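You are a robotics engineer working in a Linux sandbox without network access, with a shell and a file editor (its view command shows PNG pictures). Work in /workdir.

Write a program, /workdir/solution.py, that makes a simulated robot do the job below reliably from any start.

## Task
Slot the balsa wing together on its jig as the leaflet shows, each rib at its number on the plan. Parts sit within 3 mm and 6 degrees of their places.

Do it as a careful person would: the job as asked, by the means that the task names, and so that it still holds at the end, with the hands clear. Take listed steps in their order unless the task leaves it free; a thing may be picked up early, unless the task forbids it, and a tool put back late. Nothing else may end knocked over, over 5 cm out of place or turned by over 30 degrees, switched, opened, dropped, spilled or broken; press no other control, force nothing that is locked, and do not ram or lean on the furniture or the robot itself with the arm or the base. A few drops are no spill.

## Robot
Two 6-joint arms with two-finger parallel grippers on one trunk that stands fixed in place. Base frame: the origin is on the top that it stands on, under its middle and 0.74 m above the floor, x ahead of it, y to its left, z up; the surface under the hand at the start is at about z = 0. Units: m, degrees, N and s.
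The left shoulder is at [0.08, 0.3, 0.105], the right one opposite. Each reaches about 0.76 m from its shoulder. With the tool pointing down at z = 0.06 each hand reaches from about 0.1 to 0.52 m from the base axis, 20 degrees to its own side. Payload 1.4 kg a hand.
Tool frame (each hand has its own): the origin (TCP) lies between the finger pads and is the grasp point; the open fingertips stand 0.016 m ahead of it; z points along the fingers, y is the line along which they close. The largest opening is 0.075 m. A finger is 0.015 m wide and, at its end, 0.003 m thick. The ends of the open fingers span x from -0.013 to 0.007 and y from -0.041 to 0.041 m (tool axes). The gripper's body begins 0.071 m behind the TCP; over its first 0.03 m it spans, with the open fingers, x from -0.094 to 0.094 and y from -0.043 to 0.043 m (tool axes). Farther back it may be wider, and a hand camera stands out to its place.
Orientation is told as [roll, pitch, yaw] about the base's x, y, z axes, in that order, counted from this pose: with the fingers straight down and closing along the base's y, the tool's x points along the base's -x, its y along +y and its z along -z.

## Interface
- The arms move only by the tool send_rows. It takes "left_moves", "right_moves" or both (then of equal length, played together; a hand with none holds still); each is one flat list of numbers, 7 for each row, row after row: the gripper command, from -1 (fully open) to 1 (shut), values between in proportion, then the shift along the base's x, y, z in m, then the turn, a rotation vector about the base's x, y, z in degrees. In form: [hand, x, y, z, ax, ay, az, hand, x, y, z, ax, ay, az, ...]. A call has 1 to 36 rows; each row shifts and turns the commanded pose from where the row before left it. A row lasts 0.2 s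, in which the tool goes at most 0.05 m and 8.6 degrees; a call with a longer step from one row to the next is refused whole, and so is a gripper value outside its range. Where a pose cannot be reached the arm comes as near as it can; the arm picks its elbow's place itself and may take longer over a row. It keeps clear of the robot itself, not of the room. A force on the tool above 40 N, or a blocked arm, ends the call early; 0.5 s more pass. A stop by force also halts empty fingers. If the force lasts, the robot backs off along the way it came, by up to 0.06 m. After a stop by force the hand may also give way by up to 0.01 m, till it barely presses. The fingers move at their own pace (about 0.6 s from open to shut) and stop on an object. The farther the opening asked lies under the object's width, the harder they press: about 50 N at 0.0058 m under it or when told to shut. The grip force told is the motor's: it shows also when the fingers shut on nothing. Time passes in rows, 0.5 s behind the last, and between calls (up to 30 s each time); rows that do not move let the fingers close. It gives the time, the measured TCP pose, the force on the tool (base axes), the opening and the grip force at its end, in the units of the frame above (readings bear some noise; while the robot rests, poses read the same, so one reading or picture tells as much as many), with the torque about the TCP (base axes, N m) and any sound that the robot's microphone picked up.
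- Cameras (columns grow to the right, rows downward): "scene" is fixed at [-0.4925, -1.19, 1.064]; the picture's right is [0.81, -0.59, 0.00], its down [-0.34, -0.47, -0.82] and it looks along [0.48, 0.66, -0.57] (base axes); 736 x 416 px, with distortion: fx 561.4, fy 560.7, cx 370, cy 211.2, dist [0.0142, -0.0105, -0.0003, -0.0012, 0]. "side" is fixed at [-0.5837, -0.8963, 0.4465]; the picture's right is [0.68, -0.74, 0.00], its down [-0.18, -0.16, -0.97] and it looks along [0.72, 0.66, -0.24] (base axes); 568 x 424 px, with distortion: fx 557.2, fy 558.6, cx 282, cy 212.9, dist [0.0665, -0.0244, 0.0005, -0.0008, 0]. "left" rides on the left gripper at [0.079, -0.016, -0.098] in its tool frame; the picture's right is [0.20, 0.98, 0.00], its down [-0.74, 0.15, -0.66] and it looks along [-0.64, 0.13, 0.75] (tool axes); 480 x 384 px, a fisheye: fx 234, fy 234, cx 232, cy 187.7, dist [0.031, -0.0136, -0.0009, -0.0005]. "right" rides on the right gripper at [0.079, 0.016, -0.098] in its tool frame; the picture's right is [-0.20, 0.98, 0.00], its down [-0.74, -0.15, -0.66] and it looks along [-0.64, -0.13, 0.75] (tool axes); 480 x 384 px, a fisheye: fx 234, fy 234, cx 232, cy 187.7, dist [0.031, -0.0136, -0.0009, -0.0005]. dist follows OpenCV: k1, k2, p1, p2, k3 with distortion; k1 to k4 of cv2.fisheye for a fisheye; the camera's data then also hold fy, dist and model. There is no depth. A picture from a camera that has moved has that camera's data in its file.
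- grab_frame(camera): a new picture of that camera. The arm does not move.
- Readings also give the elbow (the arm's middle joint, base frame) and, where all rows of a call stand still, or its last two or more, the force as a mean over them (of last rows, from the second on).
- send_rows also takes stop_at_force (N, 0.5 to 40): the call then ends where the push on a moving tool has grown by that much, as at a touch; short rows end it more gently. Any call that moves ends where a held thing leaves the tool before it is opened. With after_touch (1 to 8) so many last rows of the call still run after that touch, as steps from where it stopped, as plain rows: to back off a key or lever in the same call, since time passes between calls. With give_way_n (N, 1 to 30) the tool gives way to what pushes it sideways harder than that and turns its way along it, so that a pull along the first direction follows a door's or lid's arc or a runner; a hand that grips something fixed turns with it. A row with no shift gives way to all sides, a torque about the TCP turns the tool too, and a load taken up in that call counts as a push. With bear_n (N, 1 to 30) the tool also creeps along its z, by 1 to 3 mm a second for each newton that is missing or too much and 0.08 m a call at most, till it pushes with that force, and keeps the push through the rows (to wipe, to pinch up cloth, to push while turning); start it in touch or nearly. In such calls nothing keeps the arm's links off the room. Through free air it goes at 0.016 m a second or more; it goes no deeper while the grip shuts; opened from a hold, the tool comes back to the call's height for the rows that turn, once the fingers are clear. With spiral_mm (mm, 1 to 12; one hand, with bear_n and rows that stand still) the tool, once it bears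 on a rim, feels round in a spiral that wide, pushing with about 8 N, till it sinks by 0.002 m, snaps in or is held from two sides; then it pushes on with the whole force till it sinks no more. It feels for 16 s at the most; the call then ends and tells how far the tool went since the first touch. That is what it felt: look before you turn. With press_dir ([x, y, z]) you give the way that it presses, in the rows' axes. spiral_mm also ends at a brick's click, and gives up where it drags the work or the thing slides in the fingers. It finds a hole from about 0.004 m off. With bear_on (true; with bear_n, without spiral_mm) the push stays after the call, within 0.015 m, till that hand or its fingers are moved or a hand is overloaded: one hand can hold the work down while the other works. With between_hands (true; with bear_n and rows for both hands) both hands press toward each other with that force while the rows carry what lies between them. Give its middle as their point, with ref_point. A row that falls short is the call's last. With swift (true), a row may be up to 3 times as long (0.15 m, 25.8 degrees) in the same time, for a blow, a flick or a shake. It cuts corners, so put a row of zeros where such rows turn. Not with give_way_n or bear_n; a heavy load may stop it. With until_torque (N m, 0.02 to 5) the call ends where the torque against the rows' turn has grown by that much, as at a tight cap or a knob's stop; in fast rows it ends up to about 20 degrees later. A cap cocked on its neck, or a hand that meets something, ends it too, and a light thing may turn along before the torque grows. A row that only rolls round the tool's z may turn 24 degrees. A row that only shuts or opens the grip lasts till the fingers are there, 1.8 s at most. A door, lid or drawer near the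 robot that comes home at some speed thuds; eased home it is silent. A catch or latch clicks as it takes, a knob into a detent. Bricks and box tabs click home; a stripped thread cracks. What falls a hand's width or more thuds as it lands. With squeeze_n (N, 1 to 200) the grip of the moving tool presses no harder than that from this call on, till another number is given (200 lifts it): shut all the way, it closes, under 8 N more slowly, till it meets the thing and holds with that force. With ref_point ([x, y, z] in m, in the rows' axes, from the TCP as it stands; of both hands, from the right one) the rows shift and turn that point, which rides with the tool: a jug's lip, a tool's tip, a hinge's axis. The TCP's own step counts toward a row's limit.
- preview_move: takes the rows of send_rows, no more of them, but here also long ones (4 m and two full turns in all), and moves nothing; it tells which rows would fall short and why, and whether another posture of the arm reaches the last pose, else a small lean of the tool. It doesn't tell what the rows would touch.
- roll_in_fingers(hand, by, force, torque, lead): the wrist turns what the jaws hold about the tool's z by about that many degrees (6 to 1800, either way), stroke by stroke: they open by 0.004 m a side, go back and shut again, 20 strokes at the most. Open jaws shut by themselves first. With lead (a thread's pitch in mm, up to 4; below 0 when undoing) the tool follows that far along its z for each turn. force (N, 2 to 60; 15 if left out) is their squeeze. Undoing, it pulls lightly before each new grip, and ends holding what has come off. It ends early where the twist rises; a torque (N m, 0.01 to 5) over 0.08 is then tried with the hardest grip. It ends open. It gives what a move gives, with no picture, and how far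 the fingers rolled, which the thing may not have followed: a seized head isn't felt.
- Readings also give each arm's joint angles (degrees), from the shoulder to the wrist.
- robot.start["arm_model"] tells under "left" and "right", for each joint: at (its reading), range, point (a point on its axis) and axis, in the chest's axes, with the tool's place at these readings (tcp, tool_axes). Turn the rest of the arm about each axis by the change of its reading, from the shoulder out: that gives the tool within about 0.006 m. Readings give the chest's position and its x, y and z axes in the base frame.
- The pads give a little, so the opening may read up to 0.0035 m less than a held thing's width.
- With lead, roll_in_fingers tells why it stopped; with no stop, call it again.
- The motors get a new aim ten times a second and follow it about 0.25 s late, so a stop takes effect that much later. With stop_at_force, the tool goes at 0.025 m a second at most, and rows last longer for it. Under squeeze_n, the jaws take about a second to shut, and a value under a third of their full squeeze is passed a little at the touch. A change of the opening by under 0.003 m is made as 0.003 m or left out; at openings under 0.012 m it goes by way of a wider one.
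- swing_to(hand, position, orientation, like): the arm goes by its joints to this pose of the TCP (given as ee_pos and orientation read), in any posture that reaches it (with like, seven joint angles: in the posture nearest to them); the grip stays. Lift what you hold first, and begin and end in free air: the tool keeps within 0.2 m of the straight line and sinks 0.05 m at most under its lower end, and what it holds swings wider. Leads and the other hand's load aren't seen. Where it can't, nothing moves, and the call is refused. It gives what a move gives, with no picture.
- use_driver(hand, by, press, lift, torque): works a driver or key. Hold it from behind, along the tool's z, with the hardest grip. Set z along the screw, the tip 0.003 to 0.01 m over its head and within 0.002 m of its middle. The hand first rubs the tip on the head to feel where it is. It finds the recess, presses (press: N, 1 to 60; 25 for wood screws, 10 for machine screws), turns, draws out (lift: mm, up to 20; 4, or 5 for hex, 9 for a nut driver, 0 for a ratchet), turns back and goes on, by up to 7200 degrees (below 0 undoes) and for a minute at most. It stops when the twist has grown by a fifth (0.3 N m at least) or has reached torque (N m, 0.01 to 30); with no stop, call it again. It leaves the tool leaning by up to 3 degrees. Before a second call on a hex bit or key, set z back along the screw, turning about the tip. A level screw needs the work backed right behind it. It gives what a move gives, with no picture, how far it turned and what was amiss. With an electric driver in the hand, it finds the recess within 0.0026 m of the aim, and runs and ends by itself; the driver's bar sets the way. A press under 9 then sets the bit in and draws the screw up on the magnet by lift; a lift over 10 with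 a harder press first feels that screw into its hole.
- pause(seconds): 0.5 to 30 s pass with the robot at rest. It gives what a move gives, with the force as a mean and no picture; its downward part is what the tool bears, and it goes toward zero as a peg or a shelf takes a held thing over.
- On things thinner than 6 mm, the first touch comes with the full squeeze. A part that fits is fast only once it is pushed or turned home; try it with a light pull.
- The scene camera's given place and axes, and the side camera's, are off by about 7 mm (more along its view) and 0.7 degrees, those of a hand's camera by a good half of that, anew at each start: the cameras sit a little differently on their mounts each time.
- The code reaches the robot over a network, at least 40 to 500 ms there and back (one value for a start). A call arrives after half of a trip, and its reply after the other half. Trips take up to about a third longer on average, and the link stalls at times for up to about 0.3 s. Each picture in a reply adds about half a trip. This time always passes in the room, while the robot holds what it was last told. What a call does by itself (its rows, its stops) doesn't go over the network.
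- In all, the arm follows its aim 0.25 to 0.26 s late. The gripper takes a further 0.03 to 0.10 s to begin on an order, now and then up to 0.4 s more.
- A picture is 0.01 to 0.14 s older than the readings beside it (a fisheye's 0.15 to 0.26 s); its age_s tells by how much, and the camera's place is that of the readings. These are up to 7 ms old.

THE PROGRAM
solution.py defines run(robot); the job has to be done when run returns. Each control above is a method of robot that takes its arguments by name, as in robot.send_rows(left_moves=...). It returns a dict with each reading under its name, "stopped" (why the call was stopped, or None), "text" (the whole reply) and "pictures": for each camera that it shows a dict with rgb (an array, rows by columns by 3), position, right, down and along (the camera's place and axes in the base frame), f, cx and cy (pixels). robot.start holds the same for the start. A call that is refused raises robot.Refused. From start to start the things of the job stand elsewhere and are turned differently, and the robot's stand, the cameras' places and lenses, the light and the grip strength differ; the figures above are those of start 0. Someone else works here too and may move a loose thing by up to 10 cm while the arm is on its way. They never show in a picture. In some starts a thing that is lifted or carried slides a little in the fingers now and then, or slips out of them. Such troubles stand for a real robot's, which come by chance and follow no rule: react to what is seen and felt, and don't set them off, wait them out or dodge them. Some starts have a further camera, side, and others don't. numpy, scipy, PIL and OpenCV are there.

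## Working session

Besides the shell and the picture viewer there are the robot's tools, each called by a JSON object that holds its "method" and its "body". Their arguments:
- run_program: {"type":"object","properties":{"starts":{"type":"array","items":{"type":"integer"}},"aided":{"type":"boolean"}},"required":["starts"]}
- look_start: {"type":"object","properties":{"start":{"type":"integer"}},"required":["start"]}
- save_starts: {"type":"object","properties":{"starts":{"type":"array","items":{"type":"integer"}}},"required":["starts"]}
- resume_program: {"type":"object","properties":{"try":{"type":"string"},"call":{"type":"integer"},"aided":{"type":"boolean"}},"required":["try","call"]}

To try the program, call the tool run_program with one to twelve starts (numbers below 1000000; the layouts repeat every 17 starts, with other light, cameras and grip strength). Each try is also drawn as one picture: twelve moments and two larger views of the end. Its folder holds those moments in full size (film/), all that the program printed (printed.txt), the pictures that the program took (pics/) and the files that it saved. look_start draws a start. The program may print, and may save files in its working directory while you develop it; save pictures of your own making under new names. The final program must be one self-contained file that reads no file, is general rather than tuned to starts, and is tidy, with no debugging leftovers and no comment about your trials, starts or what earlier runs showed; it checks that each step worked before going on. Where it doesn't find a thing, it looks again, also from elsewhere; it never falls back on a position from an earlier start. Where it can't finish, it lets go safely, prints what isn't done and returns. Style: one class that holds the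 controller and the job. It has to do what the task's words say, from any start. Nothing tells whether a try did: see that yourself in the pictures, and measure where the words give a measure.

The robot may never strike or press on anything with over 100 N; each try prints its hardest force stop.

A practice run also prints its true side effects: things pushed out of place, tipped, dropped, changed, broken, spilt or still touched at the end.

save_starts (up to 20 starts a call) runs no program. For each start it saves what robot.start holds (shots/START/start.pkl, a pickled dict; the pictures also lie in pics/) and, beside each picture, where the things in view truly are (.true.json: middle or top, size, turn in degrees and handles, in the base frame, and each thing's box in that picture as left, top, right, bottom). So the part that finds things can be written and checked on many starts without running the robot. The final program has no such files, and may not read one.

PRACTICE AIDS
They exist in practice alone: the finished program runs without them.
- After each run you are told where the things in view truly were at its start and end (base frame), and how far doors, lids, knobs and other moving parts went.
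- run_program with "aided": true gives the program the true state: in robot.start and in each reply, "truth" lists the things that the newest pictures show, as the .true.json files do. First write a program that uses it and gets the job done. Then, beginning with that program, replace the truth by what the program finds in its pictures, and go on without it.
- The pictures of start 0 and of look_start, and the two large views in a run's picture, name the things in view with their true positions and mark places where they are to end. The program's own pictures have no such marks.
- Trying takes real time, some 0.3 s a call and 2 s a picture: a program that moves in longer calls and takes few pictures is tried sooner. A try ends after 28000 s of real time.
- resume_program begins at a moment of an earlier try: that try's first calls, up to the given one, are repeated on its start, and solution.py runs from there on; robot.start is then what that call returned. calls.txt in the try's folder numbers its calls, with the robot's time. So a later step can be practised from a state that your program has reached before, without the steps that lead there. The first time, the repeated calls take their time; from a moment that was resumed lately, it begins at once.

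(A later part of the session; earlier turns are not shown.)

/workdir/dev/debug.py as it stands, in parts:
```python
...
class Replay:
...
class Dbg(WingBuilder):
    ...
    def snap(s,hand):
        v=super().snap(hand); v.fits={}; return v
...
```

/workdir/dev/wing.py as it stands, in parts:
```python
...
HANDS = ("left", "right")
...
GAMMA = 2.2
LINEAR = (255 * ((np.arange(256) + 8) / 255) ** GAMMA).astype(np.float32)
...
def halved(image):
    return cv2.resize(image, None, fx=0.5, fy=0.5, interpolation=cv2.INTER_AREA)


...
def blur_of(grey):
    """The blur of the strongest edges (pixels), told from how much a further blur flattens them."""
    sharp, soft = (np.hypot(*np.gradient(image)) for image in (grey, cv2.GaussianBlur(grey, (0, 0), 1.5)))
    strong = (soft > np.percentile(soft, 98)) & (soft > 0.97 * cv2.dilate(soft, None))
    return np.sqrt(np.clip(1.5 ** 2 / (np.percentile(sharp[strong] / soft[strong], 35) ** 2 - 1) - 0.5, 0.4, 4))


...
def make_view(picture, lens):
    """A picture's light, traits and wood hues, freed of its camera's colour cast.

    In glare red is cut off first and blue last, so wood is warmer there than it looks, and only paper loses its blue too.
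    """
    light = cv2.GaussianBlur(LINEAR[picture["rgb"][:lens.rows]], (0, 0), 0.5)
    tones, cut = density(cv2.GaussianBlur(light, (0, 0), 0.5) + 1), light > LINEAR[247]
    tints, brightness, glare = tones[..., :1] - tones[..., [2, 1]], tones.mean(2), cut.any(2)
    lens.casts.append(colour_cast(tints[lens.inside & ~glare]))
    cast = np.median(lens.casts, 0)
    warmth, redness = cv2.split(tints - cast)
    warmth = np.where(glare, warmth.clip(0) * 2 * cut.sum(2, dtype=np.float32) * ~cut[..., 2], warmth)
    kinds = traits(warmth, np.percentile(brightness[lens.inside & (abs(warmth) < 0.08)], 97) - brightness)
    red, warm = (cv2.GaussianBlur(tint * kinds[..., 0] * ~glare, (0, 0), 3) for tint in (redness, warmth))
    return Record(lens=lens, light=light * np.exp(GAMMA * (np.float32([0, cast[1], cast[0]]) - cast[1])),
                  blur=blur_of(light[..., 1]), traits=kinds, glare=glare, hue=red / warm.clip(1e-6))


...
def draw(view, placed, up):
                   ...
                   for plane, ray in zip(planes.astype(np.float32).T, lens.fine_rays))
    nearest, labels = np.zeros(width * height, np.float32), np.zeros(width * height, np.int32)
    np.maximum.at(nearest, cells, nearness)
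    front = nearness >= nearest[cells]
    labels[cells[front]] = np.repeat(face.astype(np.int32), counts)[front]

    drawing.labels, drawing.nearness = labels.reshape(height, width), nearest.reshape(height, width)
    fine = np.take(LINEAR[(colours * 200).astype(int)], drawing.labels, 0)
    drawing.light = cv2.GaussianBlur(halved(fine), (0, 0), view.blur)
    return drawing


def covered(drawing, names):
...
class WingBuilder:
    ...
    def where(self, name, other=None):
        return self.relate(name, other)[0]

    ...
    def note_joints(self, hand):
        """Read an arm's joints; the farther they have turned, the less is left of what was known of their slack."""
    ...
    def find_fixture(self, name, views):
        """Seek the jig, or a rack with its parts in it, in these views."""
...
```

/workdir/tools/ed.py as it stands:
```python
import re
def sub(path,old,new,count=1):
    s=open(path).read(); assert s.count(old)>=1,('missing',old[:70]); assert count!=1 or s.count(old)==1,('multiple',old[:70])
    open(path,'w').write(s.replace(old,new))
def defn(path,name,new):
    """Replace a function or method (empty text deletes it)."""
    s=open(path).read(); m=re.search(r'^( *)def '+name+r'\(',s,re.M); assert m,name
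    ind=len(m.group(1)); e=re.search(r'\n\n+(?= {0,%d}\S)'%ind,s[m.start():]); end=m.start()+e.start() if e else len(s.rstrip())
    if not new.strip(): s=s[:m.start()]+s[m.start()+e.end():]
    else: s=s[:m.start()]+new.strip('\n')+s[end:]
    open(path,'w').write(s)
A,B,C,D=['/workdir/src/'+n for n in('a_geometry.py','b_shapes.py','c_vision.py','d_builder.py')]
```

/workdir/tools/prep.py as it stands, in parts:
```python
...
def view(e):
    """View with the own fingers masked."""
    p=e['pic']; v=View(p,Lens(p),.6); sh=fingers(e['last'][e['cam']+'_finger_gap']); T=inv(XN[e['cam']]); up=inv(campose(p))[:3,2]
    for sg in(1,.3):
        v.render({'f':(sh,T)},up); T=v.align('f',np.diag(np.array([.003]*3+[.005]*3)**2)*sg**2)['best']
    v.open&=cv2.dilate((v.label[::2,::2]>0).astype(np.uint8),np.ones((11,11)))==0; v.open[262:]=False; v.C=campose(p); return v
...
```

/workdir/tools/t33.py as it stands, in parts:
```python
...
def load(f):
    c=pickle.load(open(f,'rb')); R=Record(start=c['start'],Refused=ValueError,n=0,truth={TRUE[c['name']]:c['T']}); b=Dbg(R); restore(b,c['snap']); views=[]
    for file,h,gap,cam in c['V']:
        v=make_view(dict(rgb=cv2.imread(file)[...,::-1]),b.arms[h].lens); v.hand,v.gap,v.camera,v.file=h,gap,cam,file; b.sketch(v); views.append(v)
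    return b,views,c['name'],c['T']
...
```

```bash
cd /workdir && python tools/t38.py; python - <<'E'
import pickle,numpy as np
r=pickle.load(open('/tmp/looks.pkl','rb')); K=sorted(r,key=lambda k:-r[k][4])[:16]
print([(k,round(r[k][4])) for k in K])
E
sed -n 420,900p src/d_builder.py
```

```text
482
r-b [-0.06  0.05  0.15] low 220r:-0.29 332r:-0.24 312r:-0.12 18l:-0.10 394r:-0.10 high 214r:0.20 102l:0.20 118r:0.19 120l:0.19 387l:0.19
r-g [-0.04  0.01  0.06] low 220r:-0.21 332r:-0.15 312r:-0.08 381r:-0.07 125l:-0.07 high 216l:0.11 102l:0.09 304l:0.09 120l:0.09 214r:0.09
body [-0.02  0.08  0.16] low 220r:-0.26 332r:-0.19 312r:-0.09 394r:-0.07 21r:-0.06 high 102l:0.21 120l:0.20 214r:0.20 387l:0.20 118r:0.20
white [176.03 209.67 244.33] low 408l:139.33 46l:150.67 205l:151.33 219r:158.67 327r:161.00 high 101l:255.00 374r:255.00 102r:255.00 121l:255.00 353l:255.00
clip% [0.   0.   2.97] low 15r:0.00 31l:0.00 420l:0.00 131l:0.00 32r:0.00 high 353l:30.62 121l:17.16 102r:16.09 101l:14.75 118r:11.76
blur [0.63 0.7  1.03] low 122r:0.63 318l:0.63 408l:0.63 67r:0.63 8l:0.63 high 324l:1.16 336l:1.10 307l:1.09 9l:1.09 414r:1.08
noise [1.55 2.32 3.73] low 345l:1.27 221l:1.33 107l:1.37 430l:1.40 222l:1.41 high 146r:4.35 364l:4.23 33r:4.08 311r:4.06 359r:4.04
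f [234. 234. 234.] low 3l:234.00 3r:234.00 417l:234.00 417r:234.00 438l:234.00 high 122r:234.00 122l:234.00 67r:234.00 67l:234.00 109r:234.00
w [480. 480. 480.] low 3l:480.00 3r:480.00 417l:480.00 417r:480.00 438l:480.00 high 122r:480.00 122l:480.00 67r:480.00 67l:480.00 109r:480.00
[((353, 'l'), 31), ((121, 'l'), 17), ((102, 'r'), 16), ((101, 'l'), 15), ((118, 'r'), 12), ((361, 'l'), 10), ((374, 'r'), 10), ((101, 'r'), 8), ((312, 'l'), 7), ((425, 'l'), 6), ((121, 'r'), 6), ((383, 'r'), 5), ((20, 'r'), 5), ((428, 'r'), 5), ((344, 'l'), 4), ((41, 'l'), 4)]
        """Tell the ribs in the rack apart by where their tails end. Gives those that aren't among them."""
        reach, wood, looks = np.arange(66, 110, 0.5), 0, 0
        line = np.stack(np.broadcast_arrays(reach, np.arange(-2, 3)[:, None], 7), -1) * MM
        for view in views:
            rack = inverse(view.camera) @ self.where("rib rack")
            pixels = project(view.lens, np.array([apply(rack @ slot, line) for slot in RIB_SLOTS]))
            clear = lookup(view.clear, pixels).all(1)
            wood, looks = wood + resample(view.traits[..., 0], pixels).max(1) * clear, looks + clear
        tails = reach[0] + (wood / looks.clip(1)).sum(1) / 2 - 1
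        misses = abs(tails - rib_tail(np.arange(1, 10))[:, None]).clip(0, 3)
        slots = linear_sum_assignment(misses)[1]
        self.say('tails', slots, tails[slots] - rib_tail(np.arange(1, 10)))
        for name, slot in zip(RIBS, slots):
            self.believe(name, "rib rack", RIB_SLOTS[slot], part_doubt(self.parts[name], *PLAY))
        return [name for name, miss, slot in zip(RIBS, misses, slots) if miss[slot] > 2.5]

    def find_rack(self, rack, views):
        for attempt in range(1, 5):
            if self.find_fixture(rack, views):
                views = [self.look(self.inspect(name)) for name in list(RACKS[rack])[1::3]]
                unmatched = self.number_ribs(views) if rack == "rib rack" else []
                absent = [name for name in RACKS[rack]
                          if name in unmatched or not any(self.shows(view, name) for view in views)]
                found = len(absent) <= 0.6 * len(RACKS[rack])
                self.say('absent', absent)
                for name in absent if found else [rack, *RACKS[rack]]:
                    del self.things[name]
                if found:
                    return views
            views = [view for hand in HANDS for view in self.sweep(hand, attempt)]
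        raise LookupError(f"the {rack} isn't to be seen")

    def try_part(self, views, name, frame, ground=None):
        """Fit a part to views from a guessed pose, and score the fit; a stick is tried either way round.

        Where the ground's heights are given, the guess is a rough one.
        """
        part, views = self.parts[name], self.best_views(views, name, frame)
        if ground is not None:
            covariance = part_doubt(part, (20, 5, 6), (0.3, 1 / part.length, 1 / part.length))
            frame = fit_wood(views[:4], part.shape, frame, covariance, partial(self.height_at, ground))
            if fresh_wood(views[:2], apply(frame, part.spine)) < 0.25:
                return []
        covariance = part_doubt(part, (3, 1.5, 1.5), (1 + part.width / (8 * MM), 0.3 / part.length, 1))
        trials = [self.try_place(views[:2], {name: np.eye(4)}, frame, covariance)]
        if name in STICKS and trials[0].match > 0.25:
            first, slides = trials.pop().frame, np.arange(-48, 49) * MM
            for frame in (first, first @ about_middle(part.shape, turn(yaw=180))):
                scores = sum(slide_scores(view, edge_marks(view, self.sketch(view, {name: frame}), name, view.clear),
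                                          inverse(view.camera) @ frame, slides) for view in views[:2])
                self.say('   cand slide', slides[scores.argmax()] / MM, scores.max().round(1), np.median(scores).round(1))
                frame = frame @ shift(y=slides[scores.argmax()])
                trials.append(self.try_place(views[:2], {name: np.eye(4)}, frame, doubt(1.5, 0.7)))
        for trial in trials:
            bare = np.concatenate([[1]] + [fit.bare for fit in trial.fits])
            fresh = fresh_wood(views[:2], apply(trial.frame, part.spine))
            trial.score = trial.size * (trial.match - 0.25) * min(1, 0.5 + fresh) - bare.sum() / 5
            trial.good = trial.match > 0.3 + 4 / (trial.size + 1) and bare.mean() * part.length < 16 * MM
            self.say('   cand', name, round(trial.score, 1), (trial.frame[:3, 3] * 1e3).round(), round(np.arctan2(trial.frame[1, 0], trial.frame[0, 0]) / DEG), round(trial.match, 2), round(trial.size), bare.sum(), len(bare), round(fresh, 2))
        return [trial for trial in trials if trial.good]

    def spot(self, name, views):
        """Seek a part in the wood that no other part explains: where it is believed to be, or else all over.

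        One that was lost may lean on something or lie on its side.
        """
        part, grid, all_over = self.parts[name], self.coarse_grid, name not in self.things
        if not all_over:
            self.forget(name)
        likely = [self.last_seen[name]] + [self.where("jig") @ part.seat] * all_over if name in self.last_seen else []
        heights, guesses = self.heights(), list(likely)
        bed = cv2.morphologyEx(heights, cv2.MORPH_CLOSE, np.ones((41, 41), np.uint8))
        ground = cv2.morphologyEx(heights, cv2.MORPH_OPEN, np.ones((15, 15), np.uint8))
        chart = self.chart(views, self.height_at(bed, grid.places) + part.shape.middle[2], part)
        if all_over:
            guesses += [shift(z=np.percentile(self.height_at(bed, apply(frame, part.shape.corners)), 70)) @ frame
                        for frame in likely_places([(part.shape, np.eye(4))], *chart, grid, [0], 5)]
        trials = [trial for frame in likely for trial in self.try_part(views, name, frame)]
        for frame, angle in product(guesses, np.linspace(-90, 90, 9) if all_over and likely and part.sides else [0]):
            trials += self.try_part(views, name, frame @ rolled(part.shape, angle), ground)
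        trials = [trial for trial in trials if not self.buried(apply(trial.frame, part.spine), heights)]
        if trials:
            best = max(trials, key=lambda trial: trial.score)
            self.believe(name, None, best.frame, part_doubt(part, (1.5, 1, 1), (1, 0.7, 0.7)))
        return bool(trials)

    def find(self, name, views=()):
        """Seek a part in the views at hand and then all over the table, and make sure of it by a look of its own."""
        for attempt in range(5):
            if views and self.spot(name, views):
                if self.spot(name, [self.look(self.inspect(name, afresh=attempt > 1)), *views]):
                    return
            views = [view for hand in HANDS for view in self.sweep(hand, attempt)]
        raise LookupError(f"the {name} isn't to be seen")

    def survey(self):
        views = []
        for hand in HANDS:
            self.calibrate(hand)
            views += self.sweep(hand)
        for rack in reversed(RACKS):
            views += self.find_rack(rack, views)
        for name in reversed(ORDER):
            if name not in self.things:
                self.find(name, views)
                x, y, _ = apply(self.where(name, "jig"), self.shapes[name].corners).T
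                self.far_limit = max(self.far_limit, *(x + 0.02) * (abs(y) < LEAFLET_REACH - 0.05))

    # ---- choosing a grip

    def clashes(self, tools, gap, heights):
        """How deep (mm) the gripper would dig into what stands on the table at each of these poses."""
        hull = np.vstack([shape.samples["point"][::2] + [0, side * gap / 2, 0] for side, shape in self.fingers.items()])
        hull = np.vstack([hull[hull[:, 2] > -15 * MM], GRIPPER_BODY])
        points = hull @ np.swapaxes(tools[..., :3, :3], -1, -2) + tools[..., None, :3, 3]
        return (self.height_at(heights, points) - points[..., 2]).max(-1).clip(0) / MM

    def stance(self, name, tool=DOWN):
        """The stance of a part, upright or on a side, whose top faces a hand in this pose."""
        part, up = self.parts[name], -tool[:3, 2] @ self.where(name)[:3, :3]
        return max([part, *part.sides], key=lambda stance: stance.on_floor[2, :3] @ up + 0.2 * (stance is part))

    def tightness(self, stance, tools, heights, openings):
        """The cost of each opening (the first axis) round a part: what the fingers meet as they shut, and how narrow it is.

        A wide part is tipped over by a finger that comes down on its edge, so it needs a wide opening the most.
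        """
        clashes = np.maximum.accumulate([self.clashes(tools, stance.width + opening, heights) for opening in openings])
        return (clashes.T + (openings[-1] - openings) / MM * (1 if stance.wide else 0.2)).T

    def gap_for(self, name, tool, openings):
        stance, heights = self.stance(name, tool), cv2.dilate(self.obstacles(name), None, iterations=2)
        return stance.width + openings[self.tightness(stance, tool, heights, openings).argmin()]

    def grip_costs(self, stance, frames, heights, openings):
        """The cost of each hand and grip (the last two axes) for a part at each of these poses."""
        tools = (np.array(frames)[:, None] @ stance.grips).reshape(-1, 4, 4)
        high = tools.copy()
        high[:, 2, 3] += np.repeat([HEADROOM - apply(frame, stance.shape.corners)[:, 2].min() for frame in frames],
                                   len(stance.grips)).clip(0)
        clashes = self.tightness(stance, tools, heights, openings).min(0)
        costs = np.array([self.effort(hand, tools) + self.effort(hand, high) + clashes for hand in HANDS])
        return np.swapaxes(costs.reshape(2, len(frames), -1), 0, 1) + stance.costs / 2

    def rests(self, name, heights):
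        """Free places that bear a part level: on the jig's board, beside it and on the empty rib rack."""
        shape, found = self.shapes[name], []
        near, firm = cv2.dilate(heights, np.ones((21, 21), np.uint8)), cv2.erode(heights, np.ones((5, 5), np.uint8))
        places = [self.where("jig") @ shift(x * MM, y * MM) for x in (-33, 20, 70, 168, -92) for y in range(-120, 121, 40)]
        if not self.carried_by("rib rack"):
            places += [self.where("rib rack") @ shift(20 * MM, y * MM) for y in (-82, -16, 16, 82)]
        feet = np.array([arm.chain.points[0, :2] for arm in self.arms.values()])
        for place, yaw in product([place for place in places if norm(feet - place[:2, 3]).min() > 0.17], range(0, 360, 30)):
            frame = place @ turn(yaw=yaw) @ shift(*-shape.middle[:2])
            points = apply(frame, shape.samples["point"])
            frame[2, 3] = self.height_at(near, points).max()
            borne = (shape.samples["point"] - shape.middle)[self.height_at(firm, points) > frame[2, 3] - MM]
            stance = np.minimum(borne.max(0, initial=0), -borne.min(0, initial=0)) / np.ptp(shape.corners, axis=0)
            if stance[:2].min() > 0.2 and points[:, 0].min() > NEAR_LIMIT:
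                found.append(frame)
        return found

    def plan(self, name, failures):
        """A hand and a grip for a part, and where to set it down if no grip takes it to its seat in one go.

        A wide part that is to be set down first may be fetched with the fingers leaning across it, or by its rim.
        """
        part, heights = self.parts[name], self.obstacles(name)
        fetches = np.array(list(product((0, -9, 9, -18, 18), (0, 3))) if part.wide else [(0, 0)])
        offsets = np.array([shift(z=rise * MM) @ about_middle(part.shape, turn(roll=lean)) for lean, rise in fetches])
        here = self.grip_costs(part, self.where(name) @ offsets, cv2.dilate(heights, None, iterations=2), OPENINGS)
        here += (abs(fetches) @ [0.15, 0.4])[:, None, None] + failures * self.random.random(here.shape)
        there = self.grip_costs(part, [self.where("jig") @ part.seat @ part.way[-1]], heights, np.array([-2 * MM]))[0]
        costs, rest = here[:1] + there, None
        rests = self.rests(name, heights) if costs.min() > DETOUR else []
        if rests:
            between, onward = self.grip_costs(part, rests, heights, OPENINGS[-1:]), there
            for _ in range(2):
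                by_rest = between + (between + onward).min((1, 2), keepdims=True) + DETOUR
                onward = np.minimum(there, by_rest.min(0) + DETOUR)
            totals = (here.min(0) + by_rest).min((1, 2))
            if totals.min() < costs.min():
                costs, rest = here + between[totals.argmin()], rests[totals.argmin()]
        if costs.min() > 40:
            self.lose(name, f"no grip reaches the {name}")
        fetch, hand, grip = np.unravel_index(costs.argmin(), costs.shape)
        self.say('plan', name, HANDS[hand], 'grip', grip, 'fetch', fetches[fetch], round(costs.min(), 1), 'direct', round((here[0] + there).min(), 1), None if rest is None else (rest[:3, 3] * 1e3, round(np.arctan2(rest[1, 0], rest[0, 0]) / DEG)))
        return HANDS[hand], offsets[fetch] @ part.grips[grip], rest

    # ---- handling a part

    def watch(self, hand, name):
        """Look, and make sure of a part; it may have slid in the fingers or been moved."""
        part, held = self.parts[name], self.things[name].parent == hand
        change = part_doubt(part, *(SLIDE if held else SHOVE)) + part_doubt(part, (0, 0, 0), (part.width / (12 * MM), 0, 0))
        self.loosen(name, change / 25)
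        view = self.look(hand)
        for share in (1, 9, 0):
            if name in self.carried_by(other_hand(hand)) or self.shows(view, name, min(share, 1) * change):
                return view
            self.loosen(name, share * change)
            self.track(self.track(view))
        self.lose(name, f"the {name} isn't where it was")

    def steer(self, hand, name, aim, tolerance):
        """Settle, look and correct till the fingertips, and the line that they pinch, lie close to aim().

        Where they touch down a little early, they stay that much higher.
< truncated lines 220-246 >
...turn self.arms[hand].gap == 0 and abs(gap - width) < 1.8 * MM + 0.1 * width

    def pinch(self, hand, name):
        """Shut the fingers gently on a part between them, which squares it to them.

        A plain stick's sides look alike, so it is the width felt that tells how it lies.
        """
        arm, part, seen = self.arms[hand], self.parts[name], self.stance(name, self.where(hand))
        for arm.gap in (seen.width + 1.5 * MM, 0):
            self.send(hand, [], rest=4, squeeze_n=SQUEEZE)
        self.say('   gap', self.reading[hand + '_finger_gap'] / MM)
        stance = min([seen] + [part, *part.sides] * part.plain,
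                     key=lambda stance: abs(stance.width - PADS_GIVE - self.reading[f"{hand}_finger_gap"]))
        self.things[name].frame = self.things[name].frame @ about_middle(part.shape, spin(part.along, stance.roll - seen.roll))
        if not self.holds(hand, name):
            self.lose(name, f"the fingers haven't got the {name}")
        frame = self.where(name, hand)
        across = frame[:3, abs(frame[1, :3]).argmax()]
        twist = np.cross(across, [0, np.sign(across[1]), 0]) * [0.5 if stance.wide else 1, 1, 1]
        frame = moved(shift(z=FINGERTIP), np.r_[0, 0, 0, twist]) @ shift(z=-FINGERTIP) @ frame
        frame[1, 3] = -frame[1, 2] * part.shape.middle[2]
        self.believe(name, hand, frame, part_doubt(part, (0.7, 0.3, 0.5), (0.5 + abs(twist[0]) / DEG / 2, 0.3, 0.3)))
        if stance is not seen:
            raise RuntimeError(f"the {name} has another side up than it seemed")

    def grasp(self, hand, name, grip):
        """Steer the fingers round a part, with a halt just above it where room is scarce, and shut them."""
        def aim(height=0):
            return shift(z=height) @ self.where(name) @ grip

        self.arms[hand].gap = self.gap_for(name, aim(), OPENINGS)
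        self.travel(hand, aim())
        self.steer(hand, name, lambda: self.raised(hand, aim()), 5 * MM)
        if self.arms[hand].gap < self.stance(name, aim()).width + OPENINGS[-1]:
            self.steer(hand, name, lambda: aim(13 * MM), 1.6 * MM)
        self.steer(hand, name, aim, 1.6 * MM)
        self.pinch(hand, name)

    def lift(self, hand, name):
        tool = self.where(hand)
        self.send(hand, self.commands_for(hand, [shift(z=z * MM) @ tool for z in range(2, 22, 3)], 0.5), rest=0)
        self.move(hand, self.raised(hand, tool), speed=0.5, rest=0)
        if not self.holds(hand, name):
            raise RuntimeError(f"the {name} has left the fingers")

    def plan_handover(self, name):
        """For a part on its side: the hand that picks it up, its grip, the other's grip and the part's pose between them."""
        part, side, options = self.parts[name], self.stance(name), []
        here = self.grip_costs(side, [self.where(name)], cv2.dilate(self.obstacles(name), None, iterations=2), OPENINGS)[0]
        apart = abs(np.subtract.outer(*((stance.grips @ shift(-8 * MM))[:, part.along, 3] for stance in (side, part))))
        crowding = np.where(apart > 35 * MM, (4 - apart / (20 * MM)).clip(0), np.inf)
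        for yaw in (-30, 30, 150, 210):
            meeting = MEETING @ turn(yaw=yaw + 90 * part.along) @ spin(part.along, side.roll / 2) @ shift(*-part.shape.middle)
            giver = int(meeting[1, 2] > 0)
            costs = crowding + np.add.outer(self.effort(HANDS[giver], meeting @ side.grips) + here[giver],
                                            self.effort(HANDS[1 - giver], meeting @ part.grips) + part.costs)
            give, take = np.unravel_index(costs.argmin(), costs.shape)
            options.append((costs.min(), HANDS[giver], side.grips[give], part.grips[take], meeting))
            self.say('handover', yaw, HANDS[giver], give, take, round(costs.min(), 1), round(here[giver][give], 1), round(apart[give, take], 3))
        cost, *choice = min(options, key=lambda option: option[0])
        if cost > 40:
            self.lose(name, f"no grip reaches the {name} as it lies")
        return choice

    def stand_up(self, name):
        """Pick up a part that lies on its side and pass it to the other hand, which takes it by its top."""
        giver, give, take, meeting = self.plan_handover(name)
        taker = other_hand(giver)
        self.grasp(giver, name, give)
        self.lift(giver, name)
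        self.travel(giver, meeting @ give)
        self.steer(giver, name, lambda: meeting @ inverse(self.things[name].frame), 5 * MM)
        try:
            self.arms[taker].gap = self.parts[name].width + 2 * OPENINGS[-1]
            self.move(taker, meeting @ take @ shift(z=-0.12), meeting @ take @ shift(z=-0.04))
            for back, tolerance in ((25 * MM, 4 * MM), (0, 2 * MM)):
                self.steer(taker, name, lambda: self.where(name) @ take @ shift(z=-back), tolerance)
            self.pinch(taker, name)
        finally:
            free = giver if self.carried_by(taker) else taker
            self.arms[free].gap = self.stance(name, self.where(free)).width + OPENINGS[-1]
            self.send(free, [], rest=4)
            self.move(free, self.where(free) @ shift(z=-0.12), speed=0.3)

    def follow(self, hand, name, descent, level, wiggle=0):
        """Go to a level on a held part's way and learn from the sideways lag. Gives the height and the lag."""
        reach, rows = self.parts[name].length / 2, 32 if wiggle else 6
        tools = np.array(descent.way[::-1]) @ inverse(self.things[name].frame)
        steps = base_step(np.broadcast_to(tools[0], tools.shape), tools)

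        def on_way(height):
            step = np.array([np.interp(height, steps[:, 2], column) for column in steps.T])
            return np.r_[step[:2], height, step[3:]] + descent.probe

        phases = np.linspace(0, np.pi, rows)[:, None]
        sways = wiggle * (2 * np.sin(phases)).clip(0, 1) * np.sin(phases * [10, 8, 0, 0, 0, 6]) * [1, 1, 0, 0, 0, 1.5 / reach]
        path = [moved(tools[0], on_way(height) + descent.lean + sway)
                for height, sway in zip(np.interp(range(rows), [-1, 2], [descent.level, level]), sways)]
        self.send(hand, self.commands_for(hand, path, (np.arange(rows)[::-1] / 4).clip(0, 0.6)), rest=0)
        step = base_step(tools[0], self.where(hand))
        lag = on_way(max(level, step[2] - MM)) - step
        descent.level, descent.lean = level, (descent.lean + 0.5 * lag).clip(-LEAN, LEAN)
        self.say('     down', round(level / MM, 1), mmdeg(step), 'lean', mmdeg(descent.lean)[[0, 1, 5]], 'W' * bool(wiggle), self.bearing(hand))
        return step[2], norm(lag[:2]) + abs(lag[5]) * reach

    def sink(self, hand, name, descent, height):
        """Let a held part down a little at a time till it bears on something. Gives the height at which it does."""
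        stalls = 0
        while stalls < (1 if height < MM else 2 if self.bearing(hand) > 3.5 else 4) and height > -3 * MM:
            earlier = height
            height = self.follow(hand, name, descent, height - (3.3 + 1.5 * stalls) * MM)[0]
            stalls = stalls + 1 if earlier - height < 0.6 * MM or self.bearing(hand) > 7 else 0
        return height

    def work_in(self, hand, name, descent, height, wiggle):
        """Wiggle a part under a light push, so that its notches find their mates, and let it down farther."""
        return self.sink(hand, name, descent, self.follow(hand, name, descent, height - 2 * MM, wiggle)[0])

    def ease(self, hand, name, descent, height):
        """Take the push off a part that is down. A plain stick is then slid up to the root stop."""
        self.follow(hand, name, descent, height - 0.5 * MM)
        if self.parts[name].plain and self.near_seat(name) and height < 4 * MM:
            tool, rootward, slide = self.where(hand), self.where("jig")[:3, 1], 5.5 * MM - self.parts[name].way[-1][1, 3]
            path = [pose(rootward * min(far * MM, slide)) @ tool for far in range(1, 12)]
            self.send(hand, self.commands_for(hand, path, 0.5), rest=0)
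            self.say('   slid', mmdeg(base_step(tool, self.where(hand))), self.reading[hand + '_contact_force'])

    def lower(self, hand, name, way, attempts):
        """Bring a held part down along its way. Where it stays on a rim: lift it, look, and try a little aside."""
        part = self.parts[name]

        def start():
            return way[0] @ inverse(self.things[name].frame)

        self.travel(hand, start())
        self.loosen(name, part_doubt(part, (3, 0, 0.3), (0, 0.3, 0)))
        before = self.things[name].frame
        self.watch(hand, name)
        self.say('   held', mmdeg(own_step(before, self.things[name].frame)))
        self.steer(hand, name, start, 2 * MM)
        descent = Record(way=way, level=way[0][2, 3] - way[-1][2, 3], lean=np.zeros(6), probe=np.zeros(6))
        for attempt in range(1, attempts + 1):
            for _ in range(3):
                height, lag = self.follow(hand, name, descent, descent.level - 0.7 * MM)
                if lag < 0.9 * MM:
                    break
            height = self.sink(hand, name, descent, height)
            if attempts > 1 and height > 1.2 * MM:
                height = self.work_in(hand, name, descent, height, min(1.6 + 0.6 * attempt, 3.4) * MM)
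            self.say('   lowered', round(height / MM, 1), 'probe', mmdeg(descent.probe)[[0, 1, 5]], 'part', mmdeg(own_step(way[-1], self.where(name))), 'in hand', mmdeg(own_step(before, self.things[name].frame)))
            if height < (1.8 + 0.7 * attempt) * MM or attempt == attempts:
                break
            descent.lean /= 2
            self.follow(hand, name, descent, height + 4.5 * MM)
            self.loosen(name, part_doubt(part, (0.3, 0, 0.3), (0, 0.7, 0)))
            self.watch(hand, name)
            descent.probe = self.random.normal(size=6) * [1, 1, 0, 0, 0, 2 / part.length] * 0.2 * MM * attempt
        self.ease(hand, name, descent, height)

    def press_home(self, hand, name):
        """Work a part that stuck on its way into the seat straight down."""
        seat = self.where("jig") @ self.parts[name].seat
        way = [shift(z=20 * MM) @ seat, seat]
        step = base_step(seat @ inverse(self.things[name].frame), self.where(hand))
        descent = Record(way=way, level=step[2], lean=np.zeros(6), probe=step * [1, 1, 0, 0, 0, 1])
        height = self.sink(hand, name, descent, step[2])
        descent.probe = np.zeros(6)
        for wiggle in (2.2 * MM, 3.4 * MM):
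            height = self.work_in(hand, name, descent, height, wiggle) if height > 1.2 * MM else height
        self.ease(hand, name, descent, height)

    def touch(self, name):
        """Bring shut fingers down to a part's top, so that it will go along with them. Gives the hand."""
        part = self.parts[name]
        grips = shift(z=2 * part.shape.middle[2] - apply(part.grips[0], [-3 * MM, 0, FINGERTIP])[2]) @ part.grips
        costs = [self.effort(hand, self.where("jig") @ part.seat @ grips) + part.costs for hand in HANDS]
        hand, grip = np.unravel_index(np.argmin(costs), np.shape(costs))
        hand, grip = HANDS[hand], grips[grip]

        def aim(height):
            frame, top = self.where(name), shift(*part.shape.middle * [1, 1, 2])
            return shift(z=height) @ levelled(frame @ top) @ inverse(top) @ grip

        self.arms[hand].gap = 3 * MM
        self.travel(hand, aim(0))
        self.steer(hand, name, lambda: aim(8 * MM), 1.6 * MM)
        self.believe(name, hand, inverse(grip), doubt(1, 1))
        return hand

    def give_up_hold(self, hand, name):
        """Set the fingers to open a little, for the next part may be close, and expect the part to settle."""
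        part, frame = self.parts[name], self.where(name, "jig")
        if self.near_seat(name) and norm(own_step(part.seat @ part.way[-1], frame)[[part.across, 2]]) < 3 * MM:
            frame = part.seat
        tilts = 1 + part.width / (6 * MM), 7 * MM / part.length / DEG, 0.5
        self.believe(name, "jig", frame, part_doubt(part, (2, 1, 1.5), tilts))
        openings = OPENINGS[:1] if name == "tip block" and self.near_seat(name) else OPENINGS[1:-1]
        self.arms[hand].gap = self.gap_for(name, self.where(hand), openings)

    def release(self, hand, name):
        """Take the strain off the arm, open, and draw the fingers out along their length."""
        tool = self.where(hand)
        self.send(hand, self.commands_for(hand, [tool]), rest=0)
        self.give_up_hold(hand, name)
        self.send(hand, [], rest=3)
        self.move(hand, tool @ shift(z=-20 * MM), speed=0.15, rest=0)
        self.move(hand, self.raised(hand, self.where(hand)), rest=0)

    def recover(self, hand):
        """After trouble: let go of what is in its notches or isn't truly held, rise, and come to rest in free air."""
        arm = self.arms[hand]
        for name in self.carried_by(hand):
            if self.near_seat(name, 8 * MM):
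                self.give_up_hold(hand, name)
            elif not self.holds(hand, name):
                self.forget(name)
        if arm.gap == 0 and not self.carried_by(hand):
            arm.gap = min(FULL_GAP, self.reading[f"{hand}_finger_gap"] + OPENINGS[-1])
        for _ in range(3):
            try:
                self.send(hand, [], rest=3)
                self.move(hand, self.raised(hand, self.where(hand)), speed=0.3)
                self.settle(hand, shift(z=15 * MM) @ self.in_lane(hand, self.raised(hand, self.where(hand))))
                arm.command, arm.trim = self.read_tool(hand), np.zeros(6)
                return
            except self.troubles as trouble:
                print(trouble)

    def near_seat(self, name, limit=12 * MM):
        """Whether all of a part's middle line lies this close to its place in the seat."""
        part = self.parts[name]
        misses = norm(apply(self.where(name, "jig") - part.seat, part.spine)) if name in self.things else np.inf
        return np.max(misses) < limit + part.width / 4

    def seated(self, name):
        """Whether a part lies in its seat; close to it, the notches rule out what a view leaves open sideways."""
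        part = self.parts[name]
        if part.plain and self.where(name, "jig")[1, 1] + self.where(name, "stick rack")[1, 1] / 2 < 0:
            self.believe(name, None, self.where(name) @ about_middle(part.shape, turn(yaw=180)), doubt(1, 0.5))
        frame, slopes = self.relate(name, "jig")
        step, covariance, guided = own_step(part.seat, frame), slopes @ self.covariance @ slopes.T, [part.across, 5]
        notched = step - covariance[:, guided] @ np.linalg.solve(covariance[np.ix_(guided, guided)], step[guided])
        free, notched = (norm(s[:3] + np.cross(s[3:], part.shape.corners)).max() for s in (step, notched))
        self.say('state', name, mmdeg(step), round(free / MM, 1), round(notched / MM, 1), 'truth', self.truly(name))
        return free < 6 * MM and min(free, notched) < 2.6 * MM

    def carry(self, hand, name, rest):
```

```bash
cd /workdir && cat > tools/t39.py <<'E'
# jig search on the first pictures of runs: run:start:hand:count
import sys; sys.path[:0]=['/workdir/dev','/workdir/tools']
from debug import *
for a in sys.argv[1:]:
    run,st,h,k=a.split(':'); R=Replay(int(run),st); hand=[x for x in HANDS if x[0]==h][0]
    ns=[n for n,e in R.calls.items() if e['kind']=='grab_frame' and e['args']['camera']==hand][:int(k)]
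    casts=[]
    for n in ns:
        b=Dbg(R); b.arms[hand].lens.casts=casts; b.reading=R.calls[n-1]['r']; b.note_joints(hand); R.n=n-1
        v=b.snap(hand); print(a,end=' '); b.find_fixture('jig',[v])
E
python tools/t39.py 31:353:l:6 31:374:r:1 31:312:l:1 31:220:r:1 31:408:l:1 31:324:l:1
python - <<'E'
import sys; sys.path.insert(0,'tools')
from ed import *
sub(C,'''    warmth = np.where(glare, warmth.clip(0) * 2 * cut.sum(2, dtype=np.float32) * ~cut[..., 2], warmth)
    kinds = traits(warmth, np.percentile(brightness[lens.inside & (abs(warmth) < 0.08)], 97) - brightness)
''','''    warmth = np.select([cut.all(2), cut[..., 2], glare],
                       [0 * warmth, warmth.clip(None, 0), warmth.clip(0) * 2 * cut.sum(2, dtype=np.float32)], warmth)
    white = np.percentile(brightness[lens.inside & (abs(warmth) < 0.08)], 97)
    kinds = traits(warmth, white - brightness + ~glare * min(2 * cut.all(2)[lens.inside].mean(), 0.35))
''')
sub(C,'''    return Record(lens=lens, light=light * np.exp(GAMMA * (np.float32([0, cast[1], cast[0]]) - cast[1])),
                  blur=blur_of(light[..., 1]), traits=kinds, glare=glare, hue=red / warm.clip(1e-6))
''','''    balance = np.exp(GAMMA * (np.float32([0, cast[1], cast[0]]) - cast[1]))
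    return Record(lens=lens, light=light * balance, ceiling=LINEAR[255] * balance, blur=blur_of(light[..., 1]),
                  traits=kinds, glare=glare, hue=red / warm.clip(1e-6))
''')
sub(C,'''    drawing.light = cv2.GaussianBlur(halved(fine), (0, 0), view.blur)
''','''    light = cv2.GaussianBlur(halved(fine), (0, 0), view.blur)
    exposure = np.median((view.light[..., 1] / light[..., 1])[lens.inside & ~view.glare][::17])
    drawing.light = np.minimum(light, view.ceiling / exposure)
''')
E
./mk; echo; python tools/t39.py 31:353:l:6 31:374:r:1 31:312:l:1 31:220:r:1 31:408:l:1 31:324:l:1
```

```text
31:353:l:6 [3] jig [(0.02, 350, array([308.,  14.,  -8.])), (0.01, 371, array([231.,  22.,   4.])), (0.28, 447, array([269.,  44.,  17.]))]
31:353:l:6 [5] jig [(0.02, 323, array([196.,  20.,   4.])), (0.02, 347, array([275.,  44.,   4.])), (0.01, 245, array([198.,  62.,   8.]))]
31:353:l:6 [7] jig [(0.44, 379, array([279.,  76.,   8.])), (0.01, 319, array([246.,  75.,   5.])), (0.01, 313, array([293.,  18.,  -5.]))]
31:353:l:6 [9] jig [(0.12, 404, array([307.,  68.,  -1.])), (0.01, 372, array([324.,  25.,  -1.])), (0.01, 326, array([393.,  24.,  10.]))]
31:353:l:6 [11] jig [(0.01, 332, array([282.,   2.,  12.])), (0.01, 387, array([196.,  10.,   3.])), (0.01, 322, array([260.,  36.,   4.]))]
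31:353:l:6 [13] jig [(0.02, 181, array([344., 134.,   8.])), (0.0, 239, array([449., 143.,   4.])), (0.02, 153, array([271., 176.,  -4.]))]
31:374:r:1 [20] jig [(0.7, 392, array([268.,  -1.,  -1.])), (0.35, 326, array([344.,   0.,  -1.])), (0.28, 392, array([345., -40.,  -3.]))]
31:312:l:1 [3] jig [(0.71, 407, array([269.,  84.,  -4.])), (0.29, 397, array([343.,  42.,  -4.])), (0.26, 421, array([268.,  44.,  -1.]))]
31:220:r:1 [20] jig [(0.76, 248, array([272.,  82.,   2.])), (0.26, 325, array([347.,  78.,  -2.])), (0.33, 228, array([274., 122.,   2.]))]
31:408:l:1 [3] jig [(0.74, 328, array([275., -13.,  -1.])), (0.36, 282, array([348., -56.,   3.])), (0.74, 327, array([275., -13.,  -1.]))]
31:324:l:1 [3] jig [(0.78, 318, array([263., -11.,   5.])), (0.29, 296, array([336., -54.,   3.])), (0.4, 231, array([334., -94.,   3.]))]

31:353:l:6 [3] jig [(0.63, 459, array([272.,  65.,   2.])), (0.3, 398, array([345.,  32.,  15.])), (0.4, 416, array([271.,  10.,  10.]))]
31:353:l:6 [5] jig [(0.51, 384, array([267.,  60.,  -4.])), (0.39, 358, array([343.,  39.,   2.])), (0.27, 352, array([341.,  -1.,   8.]))]
31:353:l:6 [7] jig [(0.53, 386, array([279.,  76.,   9.])), (0.54, 295, array([353.,  56.,  18.])), (0.18, 339, array([278.,  42.,   2.]))]
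31:353:l:6 [9] jig [(0.4, 300, array([278.,  71.,  -2.])), (0.26, 239, array([356.,  11.,   7.])), (0.39, 300, array([278.,  71.,  -2.]))]
31:353:l:6 [11] jig [(0.27, 341, array([276.,  33.,  -1.])), (0.28, 341, array([352.,  12.,   7.])), (0.43, 341, array([270.,  63.,  10.]))]
31:353:l:6 [13] jig [(0.46, 236, array([283.,  97.,  -3.])), (0.42, 168, array([357.,  77.,   8.])), (0.24, 212, array([356.,  47.,  13.]))]
31:374:r:1 [20] jig [(0.7, 392, array([268.,  -1.,  -1.])), (0.35, 326, array([344.,   0.,  -1.])), (0.28, 392, array([345., -40.,  -3.]))]
31:312:l:1 [3] jig [(0.71, 407, array([269.,  84.,  -4.])), (0.29, 397, array([343.,  42.,  -4.])), (0.26, 421, array([268.,  44.,  -1.]))]
31:220:r:1 [20] jig [(0.76, 248, array([272.,  82.,   2.])), (0.26, 325, array([347.,  78.,  -2.])), (0.33, 228, array([274., 122.,   2.]))]
31:408:l:1 [3] jig [(0.74, 328, array([275., -13.,  -1.])), (0.36, 282, array([348., -56.,   3.])), (0.74, 327, array([275., -13.,  -1.]))]
31:324:l:1 [3] jig [(0.78, 318, array([263., -11.,   5.])), (0.29, 296, array([336., -54.,   3.])), (0.4, 231, array([334., -94.,   3.]))]
```

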